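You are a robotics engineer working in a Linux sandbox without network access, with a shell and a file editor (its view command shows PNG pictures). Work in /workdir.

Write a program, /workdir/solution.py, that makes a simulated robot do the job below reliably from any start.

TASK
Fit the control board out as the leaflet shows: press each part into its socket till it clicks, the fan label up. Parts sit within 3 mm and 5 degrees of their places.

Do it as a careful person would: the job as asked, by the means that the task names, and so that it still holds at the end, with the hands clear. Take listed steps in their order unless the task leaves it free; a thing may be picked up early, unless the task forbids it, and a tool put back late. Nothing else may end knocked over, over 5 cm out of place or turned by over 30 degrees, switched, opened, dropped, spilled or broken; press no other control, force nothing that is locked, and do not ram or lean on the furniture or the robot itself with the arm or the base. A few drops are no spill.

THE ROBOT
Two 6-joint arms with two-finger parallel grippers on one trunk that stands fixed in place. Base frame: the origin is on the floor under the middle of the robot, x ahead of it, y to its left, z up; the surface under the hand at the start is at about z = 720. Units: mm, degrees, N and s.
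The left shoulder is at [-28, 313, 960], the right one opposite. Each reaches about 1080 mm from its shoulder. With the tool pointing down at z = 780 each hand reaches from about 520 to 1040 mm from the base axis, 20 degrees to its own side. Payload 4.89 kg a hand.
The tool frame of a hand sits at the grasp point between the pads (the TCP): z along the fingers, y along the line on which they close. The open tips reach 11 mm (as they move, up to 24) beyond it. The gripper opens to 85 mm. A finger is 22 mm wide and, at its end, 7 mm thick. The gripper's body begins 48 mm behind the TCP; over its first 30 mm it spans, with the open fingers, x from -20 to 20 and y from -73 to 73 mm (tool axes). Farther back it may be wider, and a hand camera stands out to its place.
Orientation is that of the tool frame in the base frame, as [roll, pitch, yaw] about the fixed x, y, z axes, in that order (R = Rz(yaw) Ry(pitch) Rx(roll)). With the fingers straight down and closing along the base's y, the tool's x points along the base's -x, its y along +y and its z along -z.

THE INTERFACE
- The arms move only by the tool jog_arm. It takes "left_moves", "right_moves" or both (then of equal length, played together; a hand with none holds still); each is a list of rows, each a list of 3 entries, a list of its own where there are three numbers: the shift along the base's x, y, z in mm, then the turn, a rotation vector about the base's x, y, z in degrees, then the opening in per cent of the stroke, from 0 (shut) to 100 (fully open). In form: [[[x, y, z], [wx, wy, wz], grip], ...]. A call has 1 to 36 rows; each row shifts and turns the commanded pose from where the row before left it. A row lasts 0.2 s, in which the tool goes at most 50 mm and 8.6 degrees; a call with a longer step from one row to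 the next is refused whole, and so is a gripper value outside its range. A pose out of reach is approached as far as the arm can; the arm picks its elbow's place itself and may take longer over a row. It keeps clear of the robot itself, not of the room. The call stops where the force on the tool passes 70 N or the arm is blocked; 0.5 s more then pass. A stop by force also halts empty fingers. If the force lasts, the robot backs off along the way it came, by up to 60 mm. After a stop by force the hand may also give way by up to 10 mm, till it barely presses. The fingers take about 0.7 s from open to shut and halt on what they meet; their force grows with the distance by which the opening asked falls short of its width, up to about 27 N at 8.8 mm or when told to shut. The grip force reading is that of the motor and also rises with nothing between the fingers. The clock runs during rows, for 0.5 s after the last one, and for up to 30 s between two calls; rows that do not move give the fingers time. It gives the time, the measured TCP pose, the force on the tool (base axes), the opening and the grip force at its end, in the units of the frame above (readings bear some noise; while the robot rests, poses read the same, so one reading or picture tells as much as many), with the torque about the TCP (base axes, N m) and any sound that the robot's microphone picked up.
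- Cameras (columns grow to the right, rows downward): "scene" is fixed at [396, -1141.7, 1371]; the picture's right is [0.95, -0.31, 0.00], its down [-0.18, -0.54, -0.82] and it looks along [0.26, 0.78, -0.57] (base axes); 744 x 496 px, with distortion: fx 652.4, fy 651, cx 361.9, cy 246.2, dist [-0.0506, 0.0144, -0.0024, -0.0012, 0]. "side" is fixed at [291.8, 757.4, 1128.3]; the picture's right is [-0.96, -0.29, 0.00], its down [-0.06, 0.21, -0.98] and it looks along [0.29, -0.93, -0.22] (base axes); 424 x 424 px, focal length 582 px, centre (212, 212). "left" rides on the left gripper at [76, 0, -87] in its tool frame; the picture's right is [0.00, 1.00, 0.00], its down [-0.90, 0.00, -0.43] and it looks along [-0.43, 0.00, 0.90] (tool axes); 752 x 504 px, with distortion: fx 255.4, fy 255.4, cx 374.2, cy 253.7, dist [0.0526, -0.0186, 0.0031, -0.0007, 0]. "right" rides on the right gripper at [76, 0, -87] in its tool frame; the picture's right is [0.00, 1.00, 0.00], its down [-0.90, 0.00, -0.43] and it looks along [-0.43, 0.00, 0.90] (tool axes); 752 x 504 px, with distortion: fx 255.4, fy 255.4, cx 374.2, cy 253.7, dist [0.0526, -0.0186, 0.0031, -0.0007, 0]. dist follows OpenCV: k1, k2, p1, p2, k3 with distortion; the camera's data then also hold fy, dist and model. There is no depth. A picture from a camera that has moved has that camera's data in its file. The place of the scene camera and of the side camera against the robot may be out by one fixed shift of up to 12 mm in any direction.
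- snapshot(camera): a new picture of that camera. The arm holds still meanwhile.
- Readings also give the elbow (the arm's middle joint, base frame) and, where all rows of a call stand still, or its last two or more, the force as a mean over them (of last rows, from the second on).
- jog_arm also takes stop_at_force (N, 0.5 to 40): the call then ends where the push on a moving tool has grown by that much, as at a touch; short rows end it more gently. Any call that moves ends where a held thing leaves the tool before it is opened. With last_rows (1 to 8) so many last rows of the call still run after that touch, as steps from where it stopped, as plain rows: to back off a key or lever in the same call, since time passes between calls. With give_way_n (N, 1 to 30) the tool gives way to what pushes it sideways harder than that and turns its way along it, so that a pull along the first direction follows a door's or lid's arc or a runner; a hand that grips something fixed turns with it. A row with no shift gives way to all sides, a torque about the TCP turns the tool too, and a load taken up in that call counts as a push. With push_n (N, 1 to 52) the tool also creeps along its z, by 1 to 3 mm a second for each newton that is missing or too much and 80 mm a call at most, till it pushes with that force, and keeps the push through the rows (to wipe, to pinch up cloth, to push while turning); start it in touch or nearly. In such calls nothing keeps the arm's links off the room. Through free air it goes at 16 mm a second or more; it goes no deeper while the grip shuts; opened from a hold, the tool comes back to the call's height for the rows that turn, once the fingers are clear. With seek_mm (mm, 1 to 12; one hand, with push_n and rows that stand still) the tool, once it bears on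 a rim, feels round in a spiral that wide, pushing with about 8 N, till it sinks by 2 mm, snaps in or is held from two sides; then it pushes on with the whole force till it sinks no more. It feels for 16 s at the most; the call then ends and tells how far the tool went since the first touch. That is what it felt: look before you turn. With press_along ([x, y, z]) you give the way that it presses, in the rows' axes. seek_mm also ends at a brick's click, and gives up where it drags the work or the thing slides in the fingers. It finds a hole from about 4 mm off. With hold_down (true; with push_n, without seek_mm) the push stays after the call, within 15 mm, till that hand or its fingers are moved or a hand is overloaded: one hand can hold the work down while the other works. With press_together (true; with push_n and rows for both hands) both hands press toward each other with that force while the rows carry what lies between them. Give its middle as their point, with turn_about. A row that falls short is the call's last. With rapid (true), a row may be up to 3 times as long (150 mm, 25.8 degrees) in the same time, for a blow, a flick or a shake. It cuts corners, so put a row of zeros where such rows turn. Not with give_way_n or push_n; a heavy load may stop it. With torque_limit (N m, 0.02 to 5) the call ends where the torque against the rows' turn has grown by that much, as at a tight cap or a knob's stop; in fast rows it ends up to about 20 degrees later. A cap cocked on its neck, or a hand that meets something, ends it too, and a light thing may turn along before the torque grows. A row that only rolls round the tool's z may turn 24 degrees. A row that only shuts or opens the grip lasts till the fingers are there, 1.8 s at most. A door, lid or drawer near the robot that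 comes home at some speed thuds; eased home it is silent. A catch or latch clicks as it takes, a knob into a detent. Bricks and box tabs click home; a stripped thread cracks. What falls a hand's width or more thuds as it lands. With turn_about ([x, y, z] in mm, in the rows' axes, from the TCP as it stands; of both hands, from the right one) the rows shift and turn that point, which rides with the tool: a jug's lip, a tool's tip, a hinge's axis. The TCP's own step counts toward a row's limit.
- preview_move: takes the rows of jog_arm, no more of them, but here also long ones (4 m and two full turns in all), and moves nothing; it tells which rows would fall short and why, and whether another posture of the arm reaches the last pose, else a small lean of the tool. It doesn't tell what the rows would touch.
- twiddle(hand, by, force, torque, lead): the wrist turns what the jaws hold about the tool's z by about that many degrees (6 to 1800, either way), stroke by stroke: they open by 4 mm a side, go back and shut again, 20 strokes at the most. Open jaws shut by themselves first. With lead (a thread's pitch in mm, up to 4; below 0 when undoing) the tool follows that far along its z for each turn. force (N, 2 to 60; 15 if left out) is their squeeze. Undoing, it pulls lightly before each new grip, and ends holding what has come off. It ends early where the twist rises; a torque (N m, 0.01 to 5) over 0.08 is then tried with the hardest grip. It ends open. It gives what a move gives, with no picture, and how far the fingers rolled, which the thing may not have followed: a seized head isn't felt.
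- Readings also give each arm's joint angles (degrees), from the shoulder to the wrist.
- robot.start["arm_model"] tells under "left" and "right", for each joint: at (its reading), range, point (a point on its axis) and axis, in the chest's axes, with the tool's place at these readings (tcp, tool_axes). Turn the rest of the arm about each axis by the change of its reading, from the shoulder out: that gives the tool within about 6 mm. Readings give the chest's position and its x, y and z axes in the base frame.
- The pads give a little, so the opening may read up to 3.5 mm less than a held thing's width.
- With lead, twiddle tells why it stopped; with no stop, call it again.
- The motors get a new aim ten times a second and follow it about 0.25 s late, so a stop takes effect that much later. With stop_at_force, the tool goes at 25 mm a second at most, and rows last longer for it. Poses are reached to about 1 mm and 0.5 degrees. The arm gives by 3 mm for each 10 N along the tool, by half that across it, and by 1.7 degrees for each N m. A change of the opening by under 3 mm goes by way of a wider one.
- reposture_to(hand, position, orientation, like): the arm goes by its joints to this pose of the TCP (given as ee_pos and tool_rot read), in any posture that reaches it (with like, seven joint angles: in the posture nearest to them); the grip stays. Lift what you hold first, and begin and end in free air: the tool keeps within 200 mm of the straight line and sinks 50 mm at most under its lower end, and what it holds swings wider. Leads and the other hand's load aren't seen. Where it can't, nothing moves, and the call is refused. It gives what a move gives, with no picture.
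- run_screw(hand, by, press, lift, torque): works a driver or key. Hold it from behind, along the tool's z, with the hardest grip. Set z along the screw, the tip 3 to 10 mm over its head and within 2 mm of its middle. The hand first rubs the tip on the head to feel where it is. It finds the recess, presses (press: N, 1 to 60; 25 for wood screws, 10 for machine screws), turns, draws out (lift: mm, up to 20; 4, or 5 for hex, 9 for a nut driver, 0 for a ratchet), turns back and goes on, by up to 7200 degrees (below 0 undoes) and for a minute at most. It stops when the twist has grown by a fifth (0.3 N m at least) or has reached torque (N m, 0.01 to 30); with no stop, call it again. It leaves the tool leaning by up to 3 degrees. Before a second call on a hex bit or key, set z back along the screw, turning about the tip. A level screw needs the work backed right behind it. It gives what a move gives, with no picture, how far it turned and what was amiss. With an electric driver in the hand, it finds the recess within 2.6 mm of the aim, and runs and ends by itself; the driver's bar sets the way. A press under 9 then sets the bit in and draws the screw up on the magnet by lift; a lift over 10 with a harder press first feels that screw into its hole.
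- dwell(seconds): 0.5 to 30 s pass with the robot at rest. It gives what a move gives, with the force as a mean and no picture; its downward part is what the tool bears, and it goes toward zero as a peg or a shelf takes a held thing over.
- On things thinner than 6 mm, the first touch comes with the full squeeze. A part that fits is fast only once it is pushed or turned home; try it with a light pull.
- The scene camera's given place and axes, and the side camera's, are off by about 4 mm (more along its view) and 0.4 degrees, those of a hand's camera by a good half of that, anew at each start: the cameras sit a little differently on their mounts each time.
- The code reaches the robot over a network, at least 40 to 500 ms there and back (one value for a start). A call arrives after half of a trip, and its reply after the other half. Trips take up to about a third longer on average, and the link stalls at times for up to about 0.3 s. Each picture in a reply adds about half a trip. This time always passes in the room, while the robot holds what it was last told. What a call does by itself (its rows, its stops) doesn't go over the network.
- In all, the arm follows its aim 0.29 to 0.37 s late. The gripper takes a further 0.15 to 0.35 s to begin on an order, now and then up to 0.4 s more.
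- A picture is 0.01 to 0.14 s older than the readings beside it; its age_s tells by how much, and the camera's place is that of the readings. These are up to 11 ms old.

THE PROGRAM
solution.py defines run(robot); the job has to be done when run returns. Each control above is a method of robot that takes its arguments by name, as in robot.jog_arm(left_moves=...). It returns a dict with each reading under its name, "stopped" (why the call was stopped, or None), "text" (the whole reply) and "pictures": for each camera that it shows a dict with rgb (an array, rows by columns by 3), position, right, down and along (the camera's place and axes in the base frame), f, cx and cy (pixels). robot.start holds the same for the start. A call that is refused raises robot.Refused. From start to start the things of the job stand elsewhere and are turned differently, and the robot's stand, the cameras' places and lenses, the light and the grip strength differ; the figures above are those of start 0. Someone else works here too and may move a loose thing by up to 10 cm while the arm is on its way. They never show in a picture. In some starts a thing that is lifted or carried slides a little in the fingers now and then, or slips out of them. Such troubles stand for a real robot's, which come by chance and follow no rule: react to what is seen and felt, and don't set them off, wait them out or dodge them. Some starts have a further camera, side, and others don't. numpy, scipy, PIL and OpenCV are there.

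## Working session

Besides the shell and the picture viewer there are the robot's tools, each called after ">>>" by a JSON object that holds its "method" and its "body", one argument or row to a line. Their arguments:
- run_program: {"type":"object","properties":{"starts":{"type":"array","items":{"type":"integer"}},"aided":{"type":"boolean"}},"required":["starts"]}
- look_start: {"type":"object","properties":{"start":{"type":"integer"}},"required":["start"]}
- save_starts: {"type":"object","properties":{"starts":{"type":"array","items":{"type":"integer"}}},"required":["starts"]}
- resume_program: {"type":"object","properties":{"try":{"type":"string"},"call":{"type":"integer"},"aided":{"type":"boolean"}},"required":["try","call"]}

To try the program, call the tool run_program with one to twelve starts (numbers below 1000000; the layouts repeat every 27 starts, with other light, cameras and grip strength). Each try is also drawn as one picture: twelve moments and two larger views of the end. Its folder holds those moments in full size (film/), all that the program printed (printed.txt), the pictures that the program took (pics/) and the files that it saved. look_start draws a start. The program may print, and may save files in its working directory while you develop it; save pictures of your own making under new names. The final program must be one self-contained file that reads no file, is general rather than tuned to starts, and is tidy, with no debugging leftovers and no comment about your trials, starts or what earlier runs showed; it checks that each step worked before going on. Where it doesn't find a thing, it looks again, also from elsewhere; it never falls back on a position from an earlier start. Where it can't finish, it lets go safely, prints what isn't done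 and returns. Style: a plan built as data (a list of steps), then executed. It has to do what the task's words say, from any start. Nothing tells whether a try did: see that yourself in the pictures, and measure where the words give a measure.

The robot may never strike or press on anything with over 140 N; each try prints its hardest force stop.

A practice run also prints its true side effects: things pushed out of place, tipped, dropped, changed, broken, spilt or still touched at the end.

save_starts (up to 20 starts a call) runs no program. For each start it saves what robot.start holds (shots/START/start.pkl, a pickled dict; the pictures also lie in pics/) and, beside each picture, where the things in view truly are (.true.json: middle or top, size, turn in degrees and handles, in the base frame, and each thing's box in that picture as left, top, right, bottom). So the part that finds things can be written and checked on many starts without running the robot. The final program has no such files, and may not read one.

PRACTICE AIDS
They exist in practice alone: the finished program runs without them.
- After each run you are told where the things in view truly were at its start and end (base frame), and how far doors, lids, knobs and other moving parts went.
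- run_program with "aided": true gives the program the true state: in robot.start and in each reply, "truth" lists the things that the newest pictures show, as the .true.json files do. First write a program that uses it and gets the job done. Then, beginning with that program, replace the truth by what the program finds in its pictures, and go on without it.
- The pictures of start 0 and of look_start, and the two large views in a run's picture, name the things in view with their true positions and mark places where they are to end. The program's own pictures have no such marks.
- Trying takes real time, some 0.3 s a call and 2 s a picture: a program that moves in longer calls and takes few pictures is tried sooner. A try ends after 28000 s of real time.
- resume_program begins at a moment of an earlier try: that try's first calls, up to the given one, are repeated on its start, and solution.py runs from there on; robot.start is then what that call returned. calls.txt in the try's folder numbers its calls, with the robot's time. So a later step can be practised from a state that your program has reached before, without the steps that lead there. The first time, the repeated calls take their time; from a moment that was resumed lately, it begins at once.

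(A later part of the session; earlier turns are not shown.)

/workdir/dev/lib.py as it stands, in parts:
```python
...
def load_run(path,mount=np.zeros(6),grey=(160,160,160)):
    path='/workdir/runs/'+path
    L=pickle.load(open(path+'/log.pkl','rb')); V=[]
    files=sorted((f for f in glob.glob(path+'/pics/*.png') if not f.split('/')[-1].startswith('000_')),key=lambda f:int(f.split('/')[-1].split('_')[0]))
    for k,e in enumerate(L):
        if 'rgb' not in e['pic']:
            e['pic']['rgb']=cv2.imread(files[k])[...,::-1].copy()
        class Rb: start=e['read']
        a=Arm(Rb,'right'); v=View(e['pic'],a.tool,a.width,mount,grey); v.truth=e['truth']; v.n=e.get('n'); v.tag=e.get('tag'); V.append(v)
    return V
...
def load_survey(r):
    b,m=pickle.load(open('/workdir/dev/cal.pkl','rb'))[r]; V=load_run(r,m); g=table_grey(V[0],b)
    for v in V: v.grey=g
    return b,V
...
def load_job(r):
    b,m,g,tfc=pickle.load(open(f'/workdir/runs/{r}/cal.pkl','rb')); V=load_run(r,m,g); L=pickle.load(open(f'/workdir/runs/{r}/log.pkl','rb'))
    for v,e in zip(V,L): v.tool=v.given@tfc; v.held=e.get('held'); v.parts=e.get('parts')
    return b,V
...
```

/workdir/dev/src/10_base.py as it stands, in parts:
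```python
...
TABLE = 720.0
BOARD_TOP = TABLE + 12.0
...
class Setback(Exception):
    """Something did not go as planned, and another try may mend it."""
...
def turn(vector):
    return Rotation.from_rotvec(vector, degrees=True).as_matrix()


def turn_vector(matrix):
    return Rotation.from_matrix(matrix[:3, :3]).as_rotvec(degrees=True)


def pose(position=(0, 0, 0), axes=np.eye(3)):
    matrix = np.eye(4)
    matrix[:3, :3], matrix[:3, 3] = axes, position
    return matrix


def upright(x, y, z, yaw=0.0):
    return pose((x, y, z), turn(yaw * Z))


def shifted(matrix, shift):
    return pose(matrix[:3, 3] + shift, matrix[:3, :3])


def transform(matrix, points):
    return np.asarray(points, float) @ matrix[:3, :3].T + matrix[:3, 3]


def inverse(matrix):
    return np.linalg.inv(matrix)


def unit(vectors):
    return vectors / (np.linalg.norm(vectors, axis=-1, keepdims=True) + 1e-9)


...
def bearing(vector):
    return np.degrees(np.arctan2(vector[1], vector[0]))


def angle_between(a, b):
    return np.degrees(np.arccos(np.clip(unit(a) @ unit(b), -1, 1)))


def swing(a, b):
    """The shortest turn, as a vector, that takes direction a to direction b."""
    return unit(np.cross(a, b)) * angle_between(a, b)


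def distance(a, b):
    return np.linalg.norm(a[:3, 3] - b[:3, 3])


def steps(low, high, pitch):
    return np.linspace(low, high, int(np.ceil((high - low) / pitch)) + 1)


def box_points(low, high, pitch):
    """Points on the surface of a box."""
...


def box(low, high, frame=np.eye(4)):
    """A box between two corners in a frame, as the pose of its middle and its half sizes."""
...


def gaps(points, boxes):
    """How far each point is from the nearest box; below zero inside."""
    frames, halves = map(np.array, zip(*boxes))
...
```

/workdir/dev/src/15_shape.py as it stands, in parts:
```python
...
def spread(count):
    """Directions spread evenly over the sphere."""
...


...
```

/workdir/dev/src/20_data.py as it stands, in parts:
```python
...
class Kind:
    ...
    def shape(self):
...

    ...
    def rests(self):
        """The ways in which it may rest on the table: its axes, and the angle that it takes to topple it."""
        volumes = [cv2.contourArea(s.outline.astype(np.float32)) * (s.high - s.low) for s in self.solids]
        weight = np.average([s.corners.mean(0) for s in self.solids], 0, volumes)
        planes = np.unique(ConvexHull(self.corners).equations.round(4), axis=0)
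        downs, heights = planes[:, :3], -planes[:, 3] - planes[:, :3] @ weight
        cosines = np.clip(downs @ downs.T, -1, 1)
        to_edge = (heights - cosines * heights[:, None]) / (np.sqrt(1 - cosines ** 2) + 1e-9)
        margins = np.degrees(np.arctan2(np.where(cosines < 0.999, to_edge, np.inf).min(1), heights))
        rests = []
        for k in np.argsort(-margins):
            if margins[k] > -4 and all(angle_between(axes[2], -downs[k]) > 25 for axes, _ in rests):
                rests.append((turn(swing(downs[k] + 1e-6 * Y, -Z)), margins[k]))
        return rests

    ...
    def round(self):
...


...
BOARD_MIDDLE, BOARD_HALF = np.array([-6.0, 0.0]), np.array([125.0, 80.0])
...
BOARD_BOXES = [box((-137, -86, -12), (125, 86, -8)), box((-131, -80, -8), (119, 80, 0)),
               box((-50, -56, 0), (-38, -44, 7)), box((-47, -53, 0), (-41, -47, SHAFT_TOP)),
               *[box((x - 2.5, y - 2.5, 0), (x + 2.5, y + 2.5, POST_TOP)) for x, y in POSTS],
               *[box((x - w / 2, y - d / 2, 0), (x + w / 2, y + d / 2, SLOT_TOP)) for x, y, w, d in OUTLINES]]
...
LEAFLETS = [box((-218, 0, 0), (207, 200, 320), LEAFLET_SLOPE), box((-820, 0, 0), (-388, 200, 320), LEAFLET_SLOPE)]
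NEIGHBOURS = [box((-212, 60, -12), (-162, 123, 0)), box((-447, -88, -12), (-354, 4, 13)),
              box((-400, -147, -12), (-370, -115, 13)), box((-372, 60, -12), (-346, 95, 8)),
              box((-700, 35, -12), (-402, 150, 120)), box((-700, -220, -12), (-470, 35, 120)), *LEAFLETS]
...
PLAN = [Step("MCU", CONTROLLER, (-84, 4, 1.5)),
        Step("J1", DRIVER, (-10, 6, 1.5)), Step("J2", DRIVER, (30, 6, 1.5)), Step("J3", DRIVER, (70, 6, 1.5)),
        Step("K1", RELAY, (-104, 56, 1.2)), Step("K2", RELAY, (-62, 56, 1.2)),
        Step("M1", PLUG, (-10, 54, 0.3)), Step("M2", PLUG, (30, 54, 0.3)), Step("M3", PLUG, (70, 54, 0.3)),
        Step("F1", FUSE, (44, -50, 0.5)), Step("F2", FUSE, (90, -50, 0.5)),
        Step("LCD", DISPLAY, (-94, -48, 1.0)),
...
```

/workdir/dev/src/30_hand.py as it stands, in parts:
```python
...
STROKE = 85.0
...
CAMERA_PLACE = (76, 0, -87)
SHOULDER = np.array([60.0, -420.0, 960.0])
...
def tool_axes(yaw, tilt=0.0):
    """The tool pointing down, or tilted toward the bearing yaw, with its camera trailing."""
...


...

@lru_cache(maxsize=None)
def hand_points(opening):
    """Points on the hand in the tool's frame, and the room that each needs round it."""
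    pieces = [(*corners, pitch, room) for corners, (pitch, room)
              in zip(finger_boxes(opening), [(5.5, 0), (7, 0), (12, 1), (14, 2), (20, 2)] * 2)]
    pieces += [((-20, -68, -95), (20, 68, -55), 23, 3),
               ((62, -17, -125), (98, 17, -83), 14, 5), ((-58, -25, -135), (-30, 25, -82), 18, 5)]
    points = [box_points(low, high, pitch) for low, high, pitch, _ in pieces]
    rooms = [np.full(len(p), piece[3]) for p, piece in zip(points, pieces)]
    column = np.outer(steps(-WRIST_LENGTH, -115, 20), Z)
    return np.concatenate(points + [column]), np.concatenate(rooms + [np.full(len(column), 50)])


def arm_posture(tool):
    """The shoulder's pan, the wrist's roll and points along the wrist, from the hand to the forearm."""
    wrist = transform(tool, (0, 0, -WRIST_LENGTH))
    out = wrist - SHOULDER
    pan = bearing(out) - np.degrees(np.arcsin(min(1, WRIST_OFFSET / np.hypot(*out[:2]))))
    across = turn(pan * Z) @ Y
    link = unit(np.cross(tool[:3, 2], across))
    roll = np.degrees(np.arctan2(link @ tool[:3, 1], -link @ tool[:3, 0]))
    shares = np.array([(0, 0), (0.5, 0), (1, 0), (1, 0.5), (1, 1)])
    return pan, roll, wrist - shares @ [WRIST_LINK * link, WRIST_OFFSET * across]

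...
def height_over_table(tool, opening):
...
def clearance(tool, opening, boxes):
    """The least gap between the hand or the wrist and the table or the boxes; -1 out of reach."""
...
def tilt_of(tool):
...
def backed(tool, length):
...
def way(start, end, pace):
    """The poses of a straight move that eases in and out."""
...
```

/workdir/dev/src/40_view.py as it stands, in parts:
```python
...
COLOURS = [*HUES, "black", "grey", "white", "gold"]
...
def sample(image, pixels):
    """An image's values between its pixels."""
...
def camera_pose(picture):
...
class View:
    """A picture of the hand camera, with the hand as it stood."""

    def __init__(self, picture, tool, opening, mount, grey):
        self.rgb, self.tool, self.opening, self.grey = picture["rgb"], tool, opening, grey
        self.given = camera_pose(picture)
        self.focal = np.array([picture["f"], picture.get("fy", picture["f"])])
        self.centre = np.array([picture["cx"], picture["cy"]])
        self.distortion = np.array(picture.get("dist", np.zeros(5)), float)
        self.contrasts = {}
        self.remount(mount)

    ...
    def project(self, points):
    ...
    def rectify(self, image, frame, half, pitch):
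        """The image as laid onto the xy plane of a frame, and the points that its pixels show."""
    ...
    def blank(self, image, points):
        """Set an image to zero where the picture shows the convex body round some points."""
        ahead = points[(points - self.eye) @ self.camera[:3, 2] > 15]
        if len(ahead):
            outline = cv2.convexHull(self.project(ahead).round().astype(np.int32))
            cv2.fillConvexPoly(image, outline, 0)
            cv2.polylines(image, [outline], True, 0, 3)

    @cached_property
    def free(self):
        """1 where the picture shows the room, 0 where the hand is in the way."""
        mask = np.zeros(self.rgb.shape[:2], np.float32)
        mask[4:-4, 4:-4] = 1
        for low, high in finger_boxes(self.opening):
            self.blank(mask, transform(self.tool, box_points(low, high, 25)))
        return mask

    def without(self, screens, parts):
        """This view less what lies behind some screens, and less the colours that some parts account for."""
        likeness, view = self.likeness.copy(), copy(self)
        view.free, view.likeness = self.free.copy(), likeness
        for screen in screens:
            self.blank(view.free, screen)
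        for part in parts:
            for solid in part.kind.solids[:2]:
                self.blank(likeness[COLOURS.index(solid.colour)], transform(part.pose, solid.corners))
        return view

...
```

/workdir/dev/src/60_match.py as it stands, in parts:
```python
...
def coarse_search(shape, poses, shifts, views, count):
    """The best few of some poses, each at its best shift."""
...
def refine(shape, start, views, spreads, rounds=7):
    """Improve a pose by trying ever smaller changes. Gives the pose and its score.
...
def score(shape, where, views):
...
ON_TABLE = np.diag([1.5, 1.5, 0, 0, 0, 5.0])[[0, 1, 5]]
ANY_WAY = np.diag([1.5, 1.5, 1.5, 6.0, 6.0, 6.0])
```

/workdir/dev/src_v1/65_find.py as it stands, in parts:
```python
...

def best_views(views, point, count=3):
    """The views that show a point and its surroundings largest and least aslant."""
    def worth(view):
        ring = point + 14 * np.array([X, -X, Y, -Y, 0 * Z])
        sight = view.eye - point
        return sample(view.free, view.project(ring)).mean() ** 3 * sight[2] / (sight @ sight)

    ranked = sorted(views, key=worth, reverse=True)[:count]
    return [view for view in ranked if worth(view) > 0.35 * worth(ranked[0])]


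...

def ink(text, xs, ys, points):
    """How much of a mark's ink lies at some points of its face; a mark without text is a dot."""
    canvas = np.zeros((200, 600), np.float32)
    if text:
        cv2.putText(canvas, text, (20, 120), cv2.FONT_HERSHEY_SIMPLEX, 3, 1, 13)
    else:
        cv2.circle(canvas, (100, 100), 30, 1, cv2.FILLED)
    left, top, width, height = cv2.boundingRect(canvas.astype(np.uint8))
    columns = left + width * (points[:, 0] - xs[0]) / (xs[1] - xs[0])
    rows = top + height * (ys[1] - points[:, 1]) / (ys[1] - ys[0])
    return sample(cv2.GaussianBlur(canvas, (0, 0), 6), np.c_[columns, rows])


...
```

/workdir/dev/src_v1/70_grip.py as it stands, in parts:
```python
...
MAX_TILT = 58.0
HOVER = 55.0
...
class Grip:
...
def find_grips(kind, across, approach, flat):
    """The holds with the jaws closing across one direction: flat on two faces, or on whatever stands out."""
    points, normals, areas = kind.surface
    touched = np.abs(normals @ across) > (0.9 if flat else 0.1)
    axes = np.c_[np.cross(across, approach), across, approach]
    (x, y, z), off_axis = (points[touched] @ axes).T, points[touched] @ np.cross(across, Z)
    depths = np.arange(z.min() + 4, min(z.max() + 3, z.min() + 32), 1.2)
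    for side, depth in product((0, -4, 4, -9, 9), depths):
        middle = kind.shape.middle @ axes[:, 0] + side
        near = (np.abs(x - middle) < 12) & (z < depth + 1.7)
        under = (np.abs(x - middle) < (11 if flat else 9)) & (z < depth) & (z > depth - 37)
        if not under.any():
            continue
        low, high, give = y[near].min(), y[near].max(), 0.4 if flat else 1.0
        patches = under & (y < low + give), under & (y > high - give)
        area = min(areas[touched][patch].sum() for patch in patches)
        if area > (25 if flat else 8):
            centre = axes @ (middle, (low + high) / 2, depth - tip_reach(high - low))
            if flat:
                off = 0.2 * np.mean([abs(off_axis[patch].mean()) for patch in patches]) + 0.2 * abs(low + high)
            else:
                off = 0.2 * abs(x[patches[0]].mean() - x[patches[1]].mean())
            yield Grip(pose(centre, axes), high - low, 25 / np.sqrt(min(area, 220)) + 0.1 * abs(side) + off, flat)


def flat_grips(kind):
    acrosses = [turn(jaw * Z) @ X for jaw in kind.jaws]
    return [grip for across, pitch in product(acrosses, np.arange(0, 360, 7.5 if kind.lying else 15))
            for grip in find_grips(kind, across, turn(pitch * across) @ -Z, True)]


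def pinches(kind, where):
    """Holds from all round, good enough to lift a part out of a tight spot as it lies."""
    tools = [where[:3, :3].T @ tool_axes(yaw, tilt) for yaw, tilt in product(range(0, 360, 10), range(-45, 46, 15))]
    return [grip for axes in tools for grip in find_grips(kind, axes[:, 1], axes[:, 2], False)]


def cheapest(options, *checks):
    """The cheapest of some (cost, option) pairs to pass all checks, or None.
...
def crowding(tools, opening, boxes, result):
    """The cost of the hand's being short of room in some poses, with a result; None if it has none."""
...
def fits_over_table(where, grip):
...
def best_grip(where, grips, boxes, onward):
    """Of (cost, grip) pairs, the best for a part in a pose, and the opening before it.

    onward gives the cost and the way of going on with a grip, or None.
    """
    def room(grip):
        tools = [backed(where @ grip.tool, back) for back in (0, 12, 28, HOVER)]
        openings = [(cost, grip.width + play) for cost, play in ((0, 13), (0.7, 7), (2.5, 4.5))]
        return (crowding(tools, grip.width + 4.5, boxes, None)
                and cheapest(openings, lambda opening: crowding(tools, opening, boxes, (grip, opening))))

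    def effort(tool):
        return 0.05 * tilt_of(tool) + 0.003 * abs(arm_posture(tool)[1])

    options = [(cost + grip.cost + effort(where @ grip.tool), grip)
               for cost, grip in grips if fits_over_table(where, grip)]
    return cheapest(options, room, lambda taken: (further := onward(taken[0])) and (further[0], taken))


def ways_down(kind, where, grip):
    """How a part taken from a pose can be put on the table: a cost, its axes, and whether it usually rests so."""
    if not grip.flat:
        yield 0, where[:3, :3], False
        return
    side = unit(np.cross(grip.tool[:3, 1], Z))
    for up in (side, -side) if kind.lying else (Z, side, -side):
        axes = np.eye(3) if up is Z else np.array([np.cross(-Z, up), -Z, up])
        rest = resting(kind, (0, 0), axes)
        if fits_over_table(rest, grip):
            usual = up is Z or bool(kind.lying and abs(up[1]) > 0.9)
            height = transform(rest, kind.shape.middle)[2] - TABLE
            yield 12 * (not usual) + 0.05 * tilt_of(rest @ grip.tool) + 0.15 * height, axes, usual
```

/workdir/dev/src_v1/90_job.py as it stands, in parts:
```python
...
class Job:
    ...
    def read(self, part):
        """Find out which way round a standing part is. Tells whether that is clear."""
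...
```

```bash
cd /workdir/dev; cat > ed.py <<'E'
def sub(f,a,b,n=1):
    s=open('/workdir/dev/src/'+f).read(); assert a in s,(f,a); open('/workdir/dev/src/'+f,'w').write(s.replace(a,b) if n==0 else s.replace(a,b,n))
def between(f,a,b,new):
    s=open('/workdir/dev/src/'+f).read(); i=s.index(a); j=s.index(b,i) if b else len(s); open('/workdir/dev/src/'+f,'w').write(s[:i]+new+s[j:])
E
python3 - <<'E'
from ed import *
between('20_data.py','        rests = []\n','    @cached_property\n    def grips','''        apart = (lambda a, b: abs(a[2] - b[2]) > 0.3) if self.round else (lambda a, b: a @ b < 0.9)
        rests = []
        for k in np.argsort(-margins):
            if margins[k] > -4 and all(apart(axes[2], -downs[k]) for axes, _ in rests):
                rests.append((turn(swing(downs[k] + 1e-6 * Y, -Z)), margins[k]))
        return rests

''')
sub('20_data.py','''    @cached_property
    def grips(self):
        return flat_grips(self)

''','')
between('40_view.py','    def without(','    @cached_property\n    def colour','''    def without(self, parts):
        """This view less the patches of colour that some parts account for."""
        likeness, view = self.likeness.copy(), copy(self)
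        view.likeness = likeness
        for part in parts:
            for colour in part.kind.colours:
                corners = [solid.corners for solid in part.kind.solids if solid.colour == colour]
                self.blank(likeness[COLOURS.index(colour)], transform(part.pose, np.concatenate(corners)))
        return view

''')
sub('40_view.py','''            self.blank(mask, transform(self.tool, box_points(low, high, 25)))
''','''            self.blank(mask, transform(self.tool, box_points(low, high, 25)))
        for screen in self.screens:
            self.blank(mask, screen)
''')
sub('40_view.py','"""1 where the picture shows the room, 0 where the hand is in the way."""','"""1 where the picture shows the bench, 0 where the hand or a screen is in the way."""')
sub('40_view.py','''    def __init__(self, picture, tool, opening, mount, grey):
        self.rgb, self.tool, self.opening, self.grey = picture["rgb"], tool, opening, grey
        self.given = camera_pose(picture)''','''    def __init__(self, picture, tool, opening, mount, grey, screens):
        self.rgb, self.tool, self.opening, self.grey = picture["rgb"], tool, opening, grey
        self.given, self.screens = camera_pose(picture), screens''')
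between('65_find.py','def best_views','def ink(','''def clearness(view, point):
    """How large and how little aslant a view shows a point and its surroundings."""
    ring = point + 14 * np.array([X, -X, Y, -Y, 0 * Z])
    sight = view.eye - point
    return sample(view.free, view.project(ring)).mean() ** 3 * sight[2] / (sight @ sight)


def best_views(views, point):
    ranked = sorted(views, key=lambda view: -clearness(view, point))[:3]
    return [view for view in ranked if clearness(view, point) >= 0.35 * clearness(ranked[0], point)]


def colour_spots(kind, colours, views, middle, reach, heights):
    """Points where the views agree on a patch of some colours, the clearest first."""
    layers, places = [], []
    images = [view.likeness[[COLOURS.index(colour) for colour in colours]].max(0) for view in views]
    for height in heights:
        total = weight = 0
        level = pose((*middle[:2], TABLE + height))
        for view, image in zip(views, images):
            both, points = view.rectify(np.dstack([image / np.float32(255), view.free]), level, (reach, reach), 2.5)
            sight = view.eye - points
            worth = both[..., 1] * (sight[..., 2] / (sight ** 2).sum(-1)) ** 2
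            total, weight = total + worth * both[..., 0], weight + worth
        layers.append(cv2.GaussianBlur(total / (weight + 1e-6), (0, 0), kind.shape.radius / 8))
        places.append(points)
    layers, places = np.array(layers), np.array(places)
    top = cv2.dilate(layers.max(0), np.ones((9, 9), np.uint8))
    peaks = (layers >= top) & (layers > 0.12)
    return places[peaks][np.argsort(-layers[peaks])]


def resting(kind, point, axes):
    """The pose of a part that rests on the table with its middle over a point."""
    middle = axes @ kind.shape.middle
    return pose((point[0] - middle[0], point[1] - middle[1], TABLE - (kind.corners @ axes[2]).min()), axes)


def best_of(matches):
    return max(matches, key=lambda match: match[1])


def match_resting(kind, point, views, rests):
    """The best pose near a point for a part that rests on the table in one of some ways, and its score."""
    poses = np.array([resting(kind, point, turn(yaw * Z) @ axes) for axes in rests
                      for yaw in ([0] if kind.round and axes[2, 2] > 0.99 else range(0, 360, 10))])
    reach = max(10, 0.7 * kind.shape.radius)
    shifts = np.array(list(product(steps(-reach, reach, 2), steps(-reach, reach, 2), [0])))
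    starts = coarse_search(kind.shape, poses, shifts, views, 3 + len(rests))
    return best_of(refine(kind.shape, start, views, ON_TABLE) for start in starts)


def match_tumbled(kind, point, views):
    """The best pose near a point for a part that may lie in any way and on anything, and its score."""
    spins = [0] if kind.round else np.arange(0, 360 / kind.fold, 18.0)
    axes = [turn(swing(Z, top)) @ turn(spin * Z) for top, spin in product(spread(120), spins)]
    poses = np.array([pose(point - a @ kind.shape.middle, a) for a in axes])
    reach = max(6, 0.35 * kind.shape.radius)
    shifts = np.array(list(product(steps(-reach, reach, 3), steps(-reach, reach, 3), steps(-6, 6, 4))))
    starts = coarse_search(kind.shape, poses, shifts, views, 10)
    rough = sorted((refine(kind.shape, s, views, ANY_WAY, 4) for s in starts), key=lambda found: -found[1])
    return best_of(refine(kind.shape, s, views, ANY_WAY) for s, _ in rough[:3])


''')
between('70_grip.py','def flat_grips','def pinches','''@lru_cache(maxsize=None)
def grips_from(kind, jaw, pitch):
    across = turn(jaw * Z) @ X
    return list(find_grips(kind, across, turn(pitch * across) @ -Z, True))


def flat_grips(kind, where, limit=180):
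    """The flat holds on a part in a pose that keep off the table and within an angle of the part's own axis."""
    for jaw, pitch in product(kind.jaws, np.arange(-172.5, 181, 7.5)):
        approach = where[:3, :3] @ turn(jaw * Z) @ turn(pitch * X) @ -Z
        if abs(pitch) <= limit and angle_between(approach, -Z) < MAX_TILT:
            yield from (grip for grip in grips_from(kind, jaw, pitch) if fits_over_table(where, grip))


''')
sub('70_grip.py','if area > (25 if flat else 8):','if area > (12 if flat else 8):')
sub('70_grip.py','''    return [grip for axes in tools for grip in find_grips(kind, axes[:, 1], axes[:, 2], False)]''',
'''    return [grip for axes in tools for grip in find_grips(kind, axes[:, 1], axes[:, 2], False)
            if fits_over_table(where, grip)]''')
sub('70_grip.py','''    options = [(cost + grip.cost + effort(where @ grip.tool), grip)
               for cost, grip in grips if fits_over_table(where, grip)]
''','''    options = [(cost + grip.cost + effort(where @ grip.tool), grip) for cost, grip in grips]
''')
between('70_grip.py','def ways_down',None,'''@lru_cache(maxsize=None)
def ways_down(kind, grip):
    """How a part so held can be put on the table: a cost, its axes, and whether it then rests as usual.

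    It may be let go leaning a little, as long as it falls back onto that face.
    """
    across, ways = grip.tool[:3, 1], []
    for axes, margin in kind.rests:
        if margin < 5 or axes[2, 2] < -0.5 or abs(axes[2] @ across) > 0.3:
            continue
        axes = turn(swing(axes @ across, axes @ across * (1, 1, 0))) @ axes
        usual, raising = abs(axes[2] @ kind.usual[2]) > 0.99, unit(swing(axes @ grip.tool[:3, 2], -Z))
        for lean in np.arange(0, min(0.6 * margin, 19), 6):
            rest = resting(kind, (0, 0), turn(lean * raising) @ axes)
            if fits_over_table(rest, grip):
                height = transform(rest, kind.shape.middle)[2] - TABLE
                cost = 0.3 * lean + 0.05 * tilt_of(rest @ grip.tool) + (0 if usual else 10 + 0.3 * height + 20 / margin)
                ways.append((cost, rest[:3, :3], usual))
                break
    return ways


''')
E
cat > src/80_bench.py <<'E'
# ------------------------------------------------------------------ what is known of the bench

SURE, LIKELY, FAINT = 0.55, 0.45, 0.3
RELEASE = 7.0
TRAVEL_HEIGHT = 64.0


@dataclass(eq=False)
class Part:
    """A part that has been found, the views that it was found in, and how well it matched them."""
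    kind: Kind
    pose: np.ndarray
    score: float
    views: list
    read: bool = False
    seated: bool = False

    @property
    def middle(self):
        return transform(self.pose, self.kind.shape.middle)

    @property
    def standing(self):
        return angle_between(self.pose[:3, 2], Z) < 8

    @property
    def boxes(self):
        return [box(piece.corners.min(0), piece.corners.max(0), self.pose) for piece in self.kind.pieces]

    def covers(self, point):
        corners = self.kind.corners
        return gaps(point[None], [box(corners.min(0), corners.max(0), self.pose)])[0] < 2


class Bench:
    """The board, the parts found so far, and the choice of grips and places among them."""

    def __init__(self, board):
        self.board, self.parts = board, []
        self.on_board, self.beside, leaflets = ([(board @ frame, half) for frame, half in boxes]
                                                for boxes in (BOARD_BOXES, NEIGHBOURS, LEAFLETS))
        screens = [transform(frame, box_points(-half, half, 20)) for frame, half in leaflets]
        self.screens = [points[points[:, 2] > TABLE - 1] for points in screens]

    def obstacles(self, without=None):
        return self.on_board + self.beside + [b for part in self.parts if part is not without for b in part.boxes]

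    def loose(self, kind):
        return [part for part in self.parts if part.kind is kind and not part.seated]

    def missing(self, kind):
        return sum(step.kind is kind for step in PLAN) - sum(part.kind is kind for part in self.parts)

    def vacant(self, point):
        return gaps(point[None], self.beside)[0] > 0 and not any(part.covers(point) for part in self.parts)

    def over_board(self, point):
        return (np.abs(transform(inverse(self.board), point)[:2] - BOARD_MIDDLE) < BOARD_HALF).all()

    # -------------------------------------------------------------- reading views

    def discover(self, kind, views, middle, reach):
        """Add the missing parts of a kind that the views clearly show resting as usual."""
        spots = colour_spots(kind, kind.colours[:1], views, middle, reach, [6 if kind.lying else 14])
        spots = [spot for spot in spots if self.vacant(spot) and not self.over_board(spot)]
        found = []
        for spot in spots[:self.missing(kind) + 6]:
            seen_in = best_views(views, spot)
            found.append(Part(kind, *match_resting(kind, spot, seen_in, [kind.usual]), seen_in))
        for part in sorted(found, key=lambda part: -part.score):
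            if part.score > SURE and self.missing(kind) and self.vacant(part.middle):
                self.parts.append(part)

    def forget_moved(self, views):
        """Drop the loose parts that the views show to be gone, and give their kinds."""
        gone = []
        for part in self.parts:
            seen_in = [view for view in best_views(views, part.middle) if clearness(view, part.middle) > 0.002]
            if seen_in and not part.seated and refine(part.kind.shape, part.pose, seen_in, ON_TABLE / 3)[1] < FAINT:
                gone.append(part)
        self.parts = [part for part in self.parts if part not in gone]
        return {part.kind for part in gone}

    def recognise(self, kind, spot, views):
        """The part of a kind that best explains a spot, however it lies."""
        views = best_views(views, spot)
        where, value = match_tumbled(kind, spot, views)
        matches = [(where, value - 0.03)]
        if not self.over_board(spot):
            matches.append(match_resting(kind, spot, views, [axes for axes, _ in kind.rests]))
        part = Part(kind, *best_of(matches), views)
        if kind.round and not part.standing:
            part.pose = part.pose @ upright(0, 0, 0, bearing(part.pose[2]) + 90 - kind.jaws[0])
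        return part

    def guesses(self, kind, views, middle, reach):
        """What may be a missing part of a kind, the best first."""
        views, found = [view.without(self.parts) for view in views], []
        spots = colour_spots(kind, kind.colours, views, middle, reach, steps(7, 52, 9))
        for spot in [spot for spot in spots if self.vacant(spot)][:6]:
            if not any(part.score > SURE for part in found):
                found.append(self.recognise(kind, spot, views))
        return sorted((part for part in found if part.score > FAINT and self.vacant(part.middle)),
                      key=lambda part: -part.score)

    # -------------------------------------------------------------- finding room for the hand

    def route(self, start, goal, opening, load, held):
        """Poses to go by from one to another, clear of everything, with a load's corners in the tool's frame."""
        boxes = self.obstacles(held)

        def lifted(tool):
            lowest = min(height_over_table(tool, opening), transform(tool, load)[:, 2].min() - TABLE)
            return shifted(tool, max(0, TRAVEL_HEIGHT - lowest) * Z)

        def gap(tool):
            return min(clearance(tool, opening, boxes), gaps(transform(tool, load), boxes).min())

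        def check(by):
            least = min(gap(tool) for a, b in zip(by, by[1:]) for tool in way(a, b, 20))
            return 100 * max(0, wanted - least), by

        if distance(start, goal) < 12 and np.linalg.norm(turn_vector(goal @ inverse(start))) < 12:
            return [goal]
        first, last = lifted(start), lifted(goal)
        wanted = min(10, gap(first), gap(last))
        detours = [np.array(shift) for shift in ((0, 0, 0), (0, 0, 50), (-70, 0, 20), (-150, 0, 50))]
        routes = [[first, shifted(first, out), shifted(last, back), last] for out, back in product(detours, repeat=2)]
        return cheapest([(sum(map(distance, by, by[1:])), by) for by in routes], check)[1] + [goal]

    def viewpoint(self, point, yaw, tilt, back):
        """The free pose, nearest to a yaw, a tilt and a distance, from which to look at a point; or None."""
        boxes = self.obstacles()

        def check(tool):
            sight = np.linspace(point, transform(tool, CAMERA_PLACE), 12)[2:]
            return clearance(tool, STROKE, boxes) > 12 and gaps(sight, self.beside).min() > 0 and (0, tool)

        options = [(abs(turned) + 2 * abs(leant) + farther,
                    backed(pose(point, tool_axes(yaw + turned, tilt + leant)), back + farther))
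                   for turned, leant, farther in product(range(-180, 180, 20), range(-30, 41, 10), (0, 50, 110))]
        found = cheapest(options, check)
        return found and found[1]

    def low_viewpoints(self, part):
        """Two free poses, well apart, from which the camera sees under a standing part."""
        boxes, foot = self.obstacles(part), part.pose[:3, 3]

        def check(yaw):
            tool = pose(foot + 48 * Z, tool_axes(yaw, 45))
            sight = np.linspace(foot + 3 * Z, transform(tool, CAMERA_PLACE), 30)
            return clearance(tool, STROKE, boxes) > 6 and gaps(sight, boxes).min() > 3 and (0, tool)

        free = [(yaw, found[1]) for yaw in range(-135, 136, 15) if (found := check(yaw))]
        pairs = [(abs(b - a - 60) + 0.1 * abs(a + b), [one, other])
                 for (a, one), (b, other) in product(free, repeat=2) if 30 <= b - a <= 150]
        return cheapest(pairs)[1] if pairs else []

    def seat_for(self, step, grip, boxes):
        """The best of the socket's equal seats for a part so held, as (cost, seat), or None."""
        def check(seat):
            tool = seat @ grip.tool
            sagged = pose(tool[:3, 3], turn(0.25 * swing(-Z, tool[:3, 2])) @ tool[:3, :3])
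            tools = [tool, shifted(sagged, 5 * Z), backed(tool, 25), shifted(tool, 15 * Z)]
            return crowding(tools, grip.width + RELEASE, boxes, seat)

        seats = [self.board @ upright(*step.place, yaw) for yaw in np.arange(0, 360, 360 / step.kind.fold)]
        return cheapest([(0.003 * abs(arm_posture(seat @ grip.tool)[1]), seat) for seat in seats], check)

    def rest_for(self, part, step, grip, boxes):
        """The best free place to put down a part so held, as (cost, pose), or None.

        From there it must be possible to go on: into the socket, or else to the part's usual rest.
        """
        def room(option):
            tools = [backed(option[0] @ grip.tool, back) for back in (0, 25, HOVER)]
            return crowding(tools, grip.width + 13, boxes, option)

        def onward(option):
            rest, usual = option
            if usual:
                upright_rest = resting(kind, transform(rest, kind.shape.middle), settled(kind, rest[:3, :3]))
                return self.straight_in(step, upright_rest, boxes) and (0, rest)
            grips = ((0, g) for g in flat_grips(kind, rest) if any(way[2] for way in ways_down(kind, g)))
            return (not grip.flat or best_grip(rest, grips, boxes, lambda _: (0,))) and (0, rest)

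        kind = part.kind
        spots = transform(self.board, list(product(steps(-200, 260, 23), steps(-250, -140, 22), [-8])))
        space, reach = gaps(spots, boxes), np.linalg.norm((spots - SHOULDER)[:, :2], axis=1)
        costs = (0.1 * np.maximum(75 - space, 0) + 0.01 * np.abs(reach - 600)
                 + 0.002 * np.linalg.norm(spots - part.middle, axis=1))
        free = [k for k in np.argsort(costs) if space[k] > kind.shape.radius + 12][:8]
        ways = ways_down(kind, grip) if grip.flat else [(0, part.pose[:3, :3], False)]
        rests = [(cost + costs[k], resting(kind, spots[k], turn(yaw * Z) @ axes), usual)
                 for cost, axes, usual in ways for k in free for yaw in range(0, 360, 30)]
        return cheapest([(cost + 0.003 * abs(arm_posture(rest @ grip.tool)[1]), (rest, usual))
                         for cost, rest, usual in rests], room, onward)

    def straight_in(self, step, where, boxes):
        """The best grip that takes a part from a pose right into its socket, or None."""
        grips = [(0.1 * grip.tilt, grip) for grip in flat_grips(step.kind, where, 45 if step.kind.lying else 0)]
        return best_grip(where, grips, boxes, lambda grip: self.seat_for(step, grip, boxes))

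    def grip_for(self, part, step, direct=True):
        """How to take a part: the grip, the opening before it, and whether it can go straight in."""
        boxes = self.obstacles(part)
        if best := direct and self.straight_in(step, part.pose, boxes):
            return *best[1], True

        def onward(grip):
            return self.rest_for(part, step, grip, boxes) and (0,)

        flat = [(way[0], grip) for grip in flat_grips(part.kind, part.pose) for way in ways_down(part.kind, grip)]
        best = (best_grip(part.pose, flat, boxes, onward)
                or best_grip(part.pose, [(0, grip) for grip in pinches(part.kind, part.pose)], boxes, onward))
        if not best:
            raise Setback(f"there is no way to take the {part.kind.name} where it lies")
        return *best[1], False


E
python3 - <<'E'
from ed import *
sub('65_find.py','def best_of(','''def settled(kind, axes):
    """The axes that a part let go with some axes falls back to."""
    up = max((rest[2] for rest, _ in kind.rests), key=lambda up: up @ axes[2])
    return turn(swing(axes @ up, Z)) @ axes


def best_of(''')
s=open('/workdir/dev/lib.py').read()
s=s.replace("View(e['pic'],a.tool,a.width,mount,grey)","View(e['pic'],a.tool,a.width,mount,grey,[])")
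s=s.replace("for v in V: v.grey=g","sc=Bench(b).screens\n    for v in V[1:]: v.screens=sc\n    for v in V: v.grey=g")
s=s.replace("    for v,e in zip(V,L): v.tool","    sc=Bench(b).screens\n    for v,e in zip(V,L): v.screens=sc; v.tool")
open('/workdir/dev/lib.py','w').write(s)
E
cat > f5.py <<'E'
from lib import *
# righting feasibility for every rest of every kind at a free place
b=upright(733,-396,BOARD_TOP,-90); B=Bench(b)
for step in PLAN:
    k=step.kind
    if step is not [s for s in PLAN if s.kind is k][0]: continue
    for axes,m in k.rests:
        t0=time.time(); T=resting(k,(560,-400),turn(25*Z)@axes); out=[]
        for it in range(4):
            if k.round and angle_between(T[:3,2],Z)>8: T=T@upright(0,0,0,bearing(T[2])+90-k.jaws[0])
            p=Part(k,T,1,[]); B.parts=[p]
            try: g,op,direct=B.grip_for(p,step)
            except Setback: out.append('NONE'); break
            if direct: out.append('in'); break
            R=B.rest_for(p,step,g,B.obstacles(p))[1]
            out.append(f"[{'F' if g.flat else 'P'} w{g.width:.0f} c{g.cost:.1f} {tilt_of(T@g.tool):.0f}>{tilt_of(R@g.tool):.0f} ->{angle_between(R[:3,2],Z):.0f}]")
            T=resting(k,transform(R,k.shape.middle),settled(k,R[:3,:3]))
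        print(k.name[:8],round(angle_between(axes[2],Z)),round(bearing(axes[2])),' '.join(out),f'{time.time()-t0:.0f}s',flush=True)
E
timeout 550 python3 f5.py
```

```text
controll 180 -90 [F w50 c4.6 15>57 ->108] [F w50 c6.5 48>54 ->6] in 2s
controll 0 -90 in 0s
controll 108 -90 [F w50 c6.2 55>46 ->6] in 0s
controll 108 90 [F w50 c6.2 55>47 ->6] in 1s
controll 90 0 [F w20 c4.7 45>45 ->0] in 1s
controll 74 90 [F w50 c4.8 51>23 ->0] in 0s
controll 74 -90 [F w50 c4.8 51>22 ->0] in 0s
motor dr 109 90 [F w24 c8.7 56>47 ->6] in 1s
motor dr 109 -90 [F w24 c8.7 56>46 ->6] in 1s
motor dr 180 -90 [F w24 c4.9 30>41 ->109] [F w24 c8.7 56>47 ->6] in 2s
motor dr 0 -90 in 0s
motor dr 98 0 [F w22 c6.7 46>53 ->0] in 1s
motor dr 98 -180 [F w13 c7.9 46>53 ->0] in 1s
motor dr 53 -165 in 0s
motor dr 53 -15 [F w13 c3.5 39>15 ->0] in 1s
relay 180 -90 [F w24 c3.1 45>45 ->90] [F w24 c2.8 45>45 ->0] in 4s
relay 90 90 [F w24 c2.8 45>45 ->0] in 1s
relay 90 -90 [F w24 c2.5 38>52 ->0] in 2s
relay 90 0 [F w19 c2.4 38>53 ->0] in 2s
relay 90 -180 [F w19 c2.5 45>45 ->0] in 2s
relay 0 -90 in 0s
terminal 180 -90 [F w22 c3.7 53>38 ->90] [F w22 c3.4 52>38 ->0] in 3s
terminal 90 90 [F w22 c3.4 52>38 ->0] in 1s
terminal 90 -90 [F w22 c3.0 38>52 ->0] in 1s
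terminal 90 0 [F w16 c2.6 38>53 ->0] in 2s
terminal 90 -180 [F w16 c2.7 45>45 ->0] in 2s
terminal 0 -90 in 0s
fuse 90 90 in 0s
fuse 90 -90 in 0s
fuse 180 -90 [F w28 c5.0 45>45 ->90] in 2s
fuse 90 0 in 0s
fuse 90 -180 in 0s
fuse 0 -90 in 1s
display 180 -90 [F w44 c4.5 15>57 ->108] [F w42 c5.5 48>54 ->6] in 2s
display 0 -90 in 0s
display 96 -180 [F w24 c5.2 51>45 ->0] in 1s
display 96 0 [F w24 c5.5 44>53 ->0] in 1s
display 108 90 [F w42 c5.6 55>53 ->0] in 1s
display 108 -90 [F w42 c5.6 55>52 ->0] in 0s
display 66 -90 [F w42 c2.9 51>15 ->0] in 0s
display 66 90 [F w42 c2.9 51>15 ->0] in 1s
radio 180 -90 [F w20 c4.6 15>57 ->108] [F w20 c7.1 48>54 ->6] in 2s
radio 0 -90 in 0s
radio 102 -90 [F w24 c7.7 42>54 ->6] in 1s
radio 102 90 [F w24 c7.7 42>54 ->6] in 1s
radio 108 0 [F w20 c7.1 48>54 ->6] in 1s
radio 108 -180 [F w16 c7.2 48>54 ->6] in 1s
radio 47 -162 in 0s
radio 47 -18 [F w16 c2.9 39>8 ->0] in 1s
radio 70 -180 [F w16 c3.9 47>23 ->0] in 1s
radio 70 0 [F w16 c3.9 47>23 ->0] in 0s
radio 66 90 [F w18 c2.9 51>15 ->0] in 0s
radio 66 -90 [F w18 c2.9 51>15 ->0] in 0s
buzzer 180 -90 [F w22 c4.7 38>53 ->90] [F w22 c3.2 38>52 ->0] in 5s
buzzer 0 -90 in 0s
buzzer 90 -173 [F w22 c3.3 45>45 ->0] in 2s
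buzzer 56 0 [F w22 c3.0 19>37 ->0] in 3s
knob 0 -90 in 0s
knob 180 -90 [F w19 c4.5 53>38 ->90] [F w19 c4.6 45>45 ->0] in 4s
knob 90 97 [F w19 c4.6 45>45 ->0] in 1s
fan 0 -90 in 0s
fan 180 -90 [F w50 c2.7 38>53 ->90] [F w50 c2.7 52>38 ->0] in 4s
fan 90 90 [F w50 c2.7 52>38 ->0] in 0s
fan 90 0 [F w50 c3.1 45>45 ->0] in 2s
fan 90 -90 [F w50 c2.7 52>37 ->0] in 2s
fan 90 -180 [F w50 c2.7 52>38 ->0] in 2s
```

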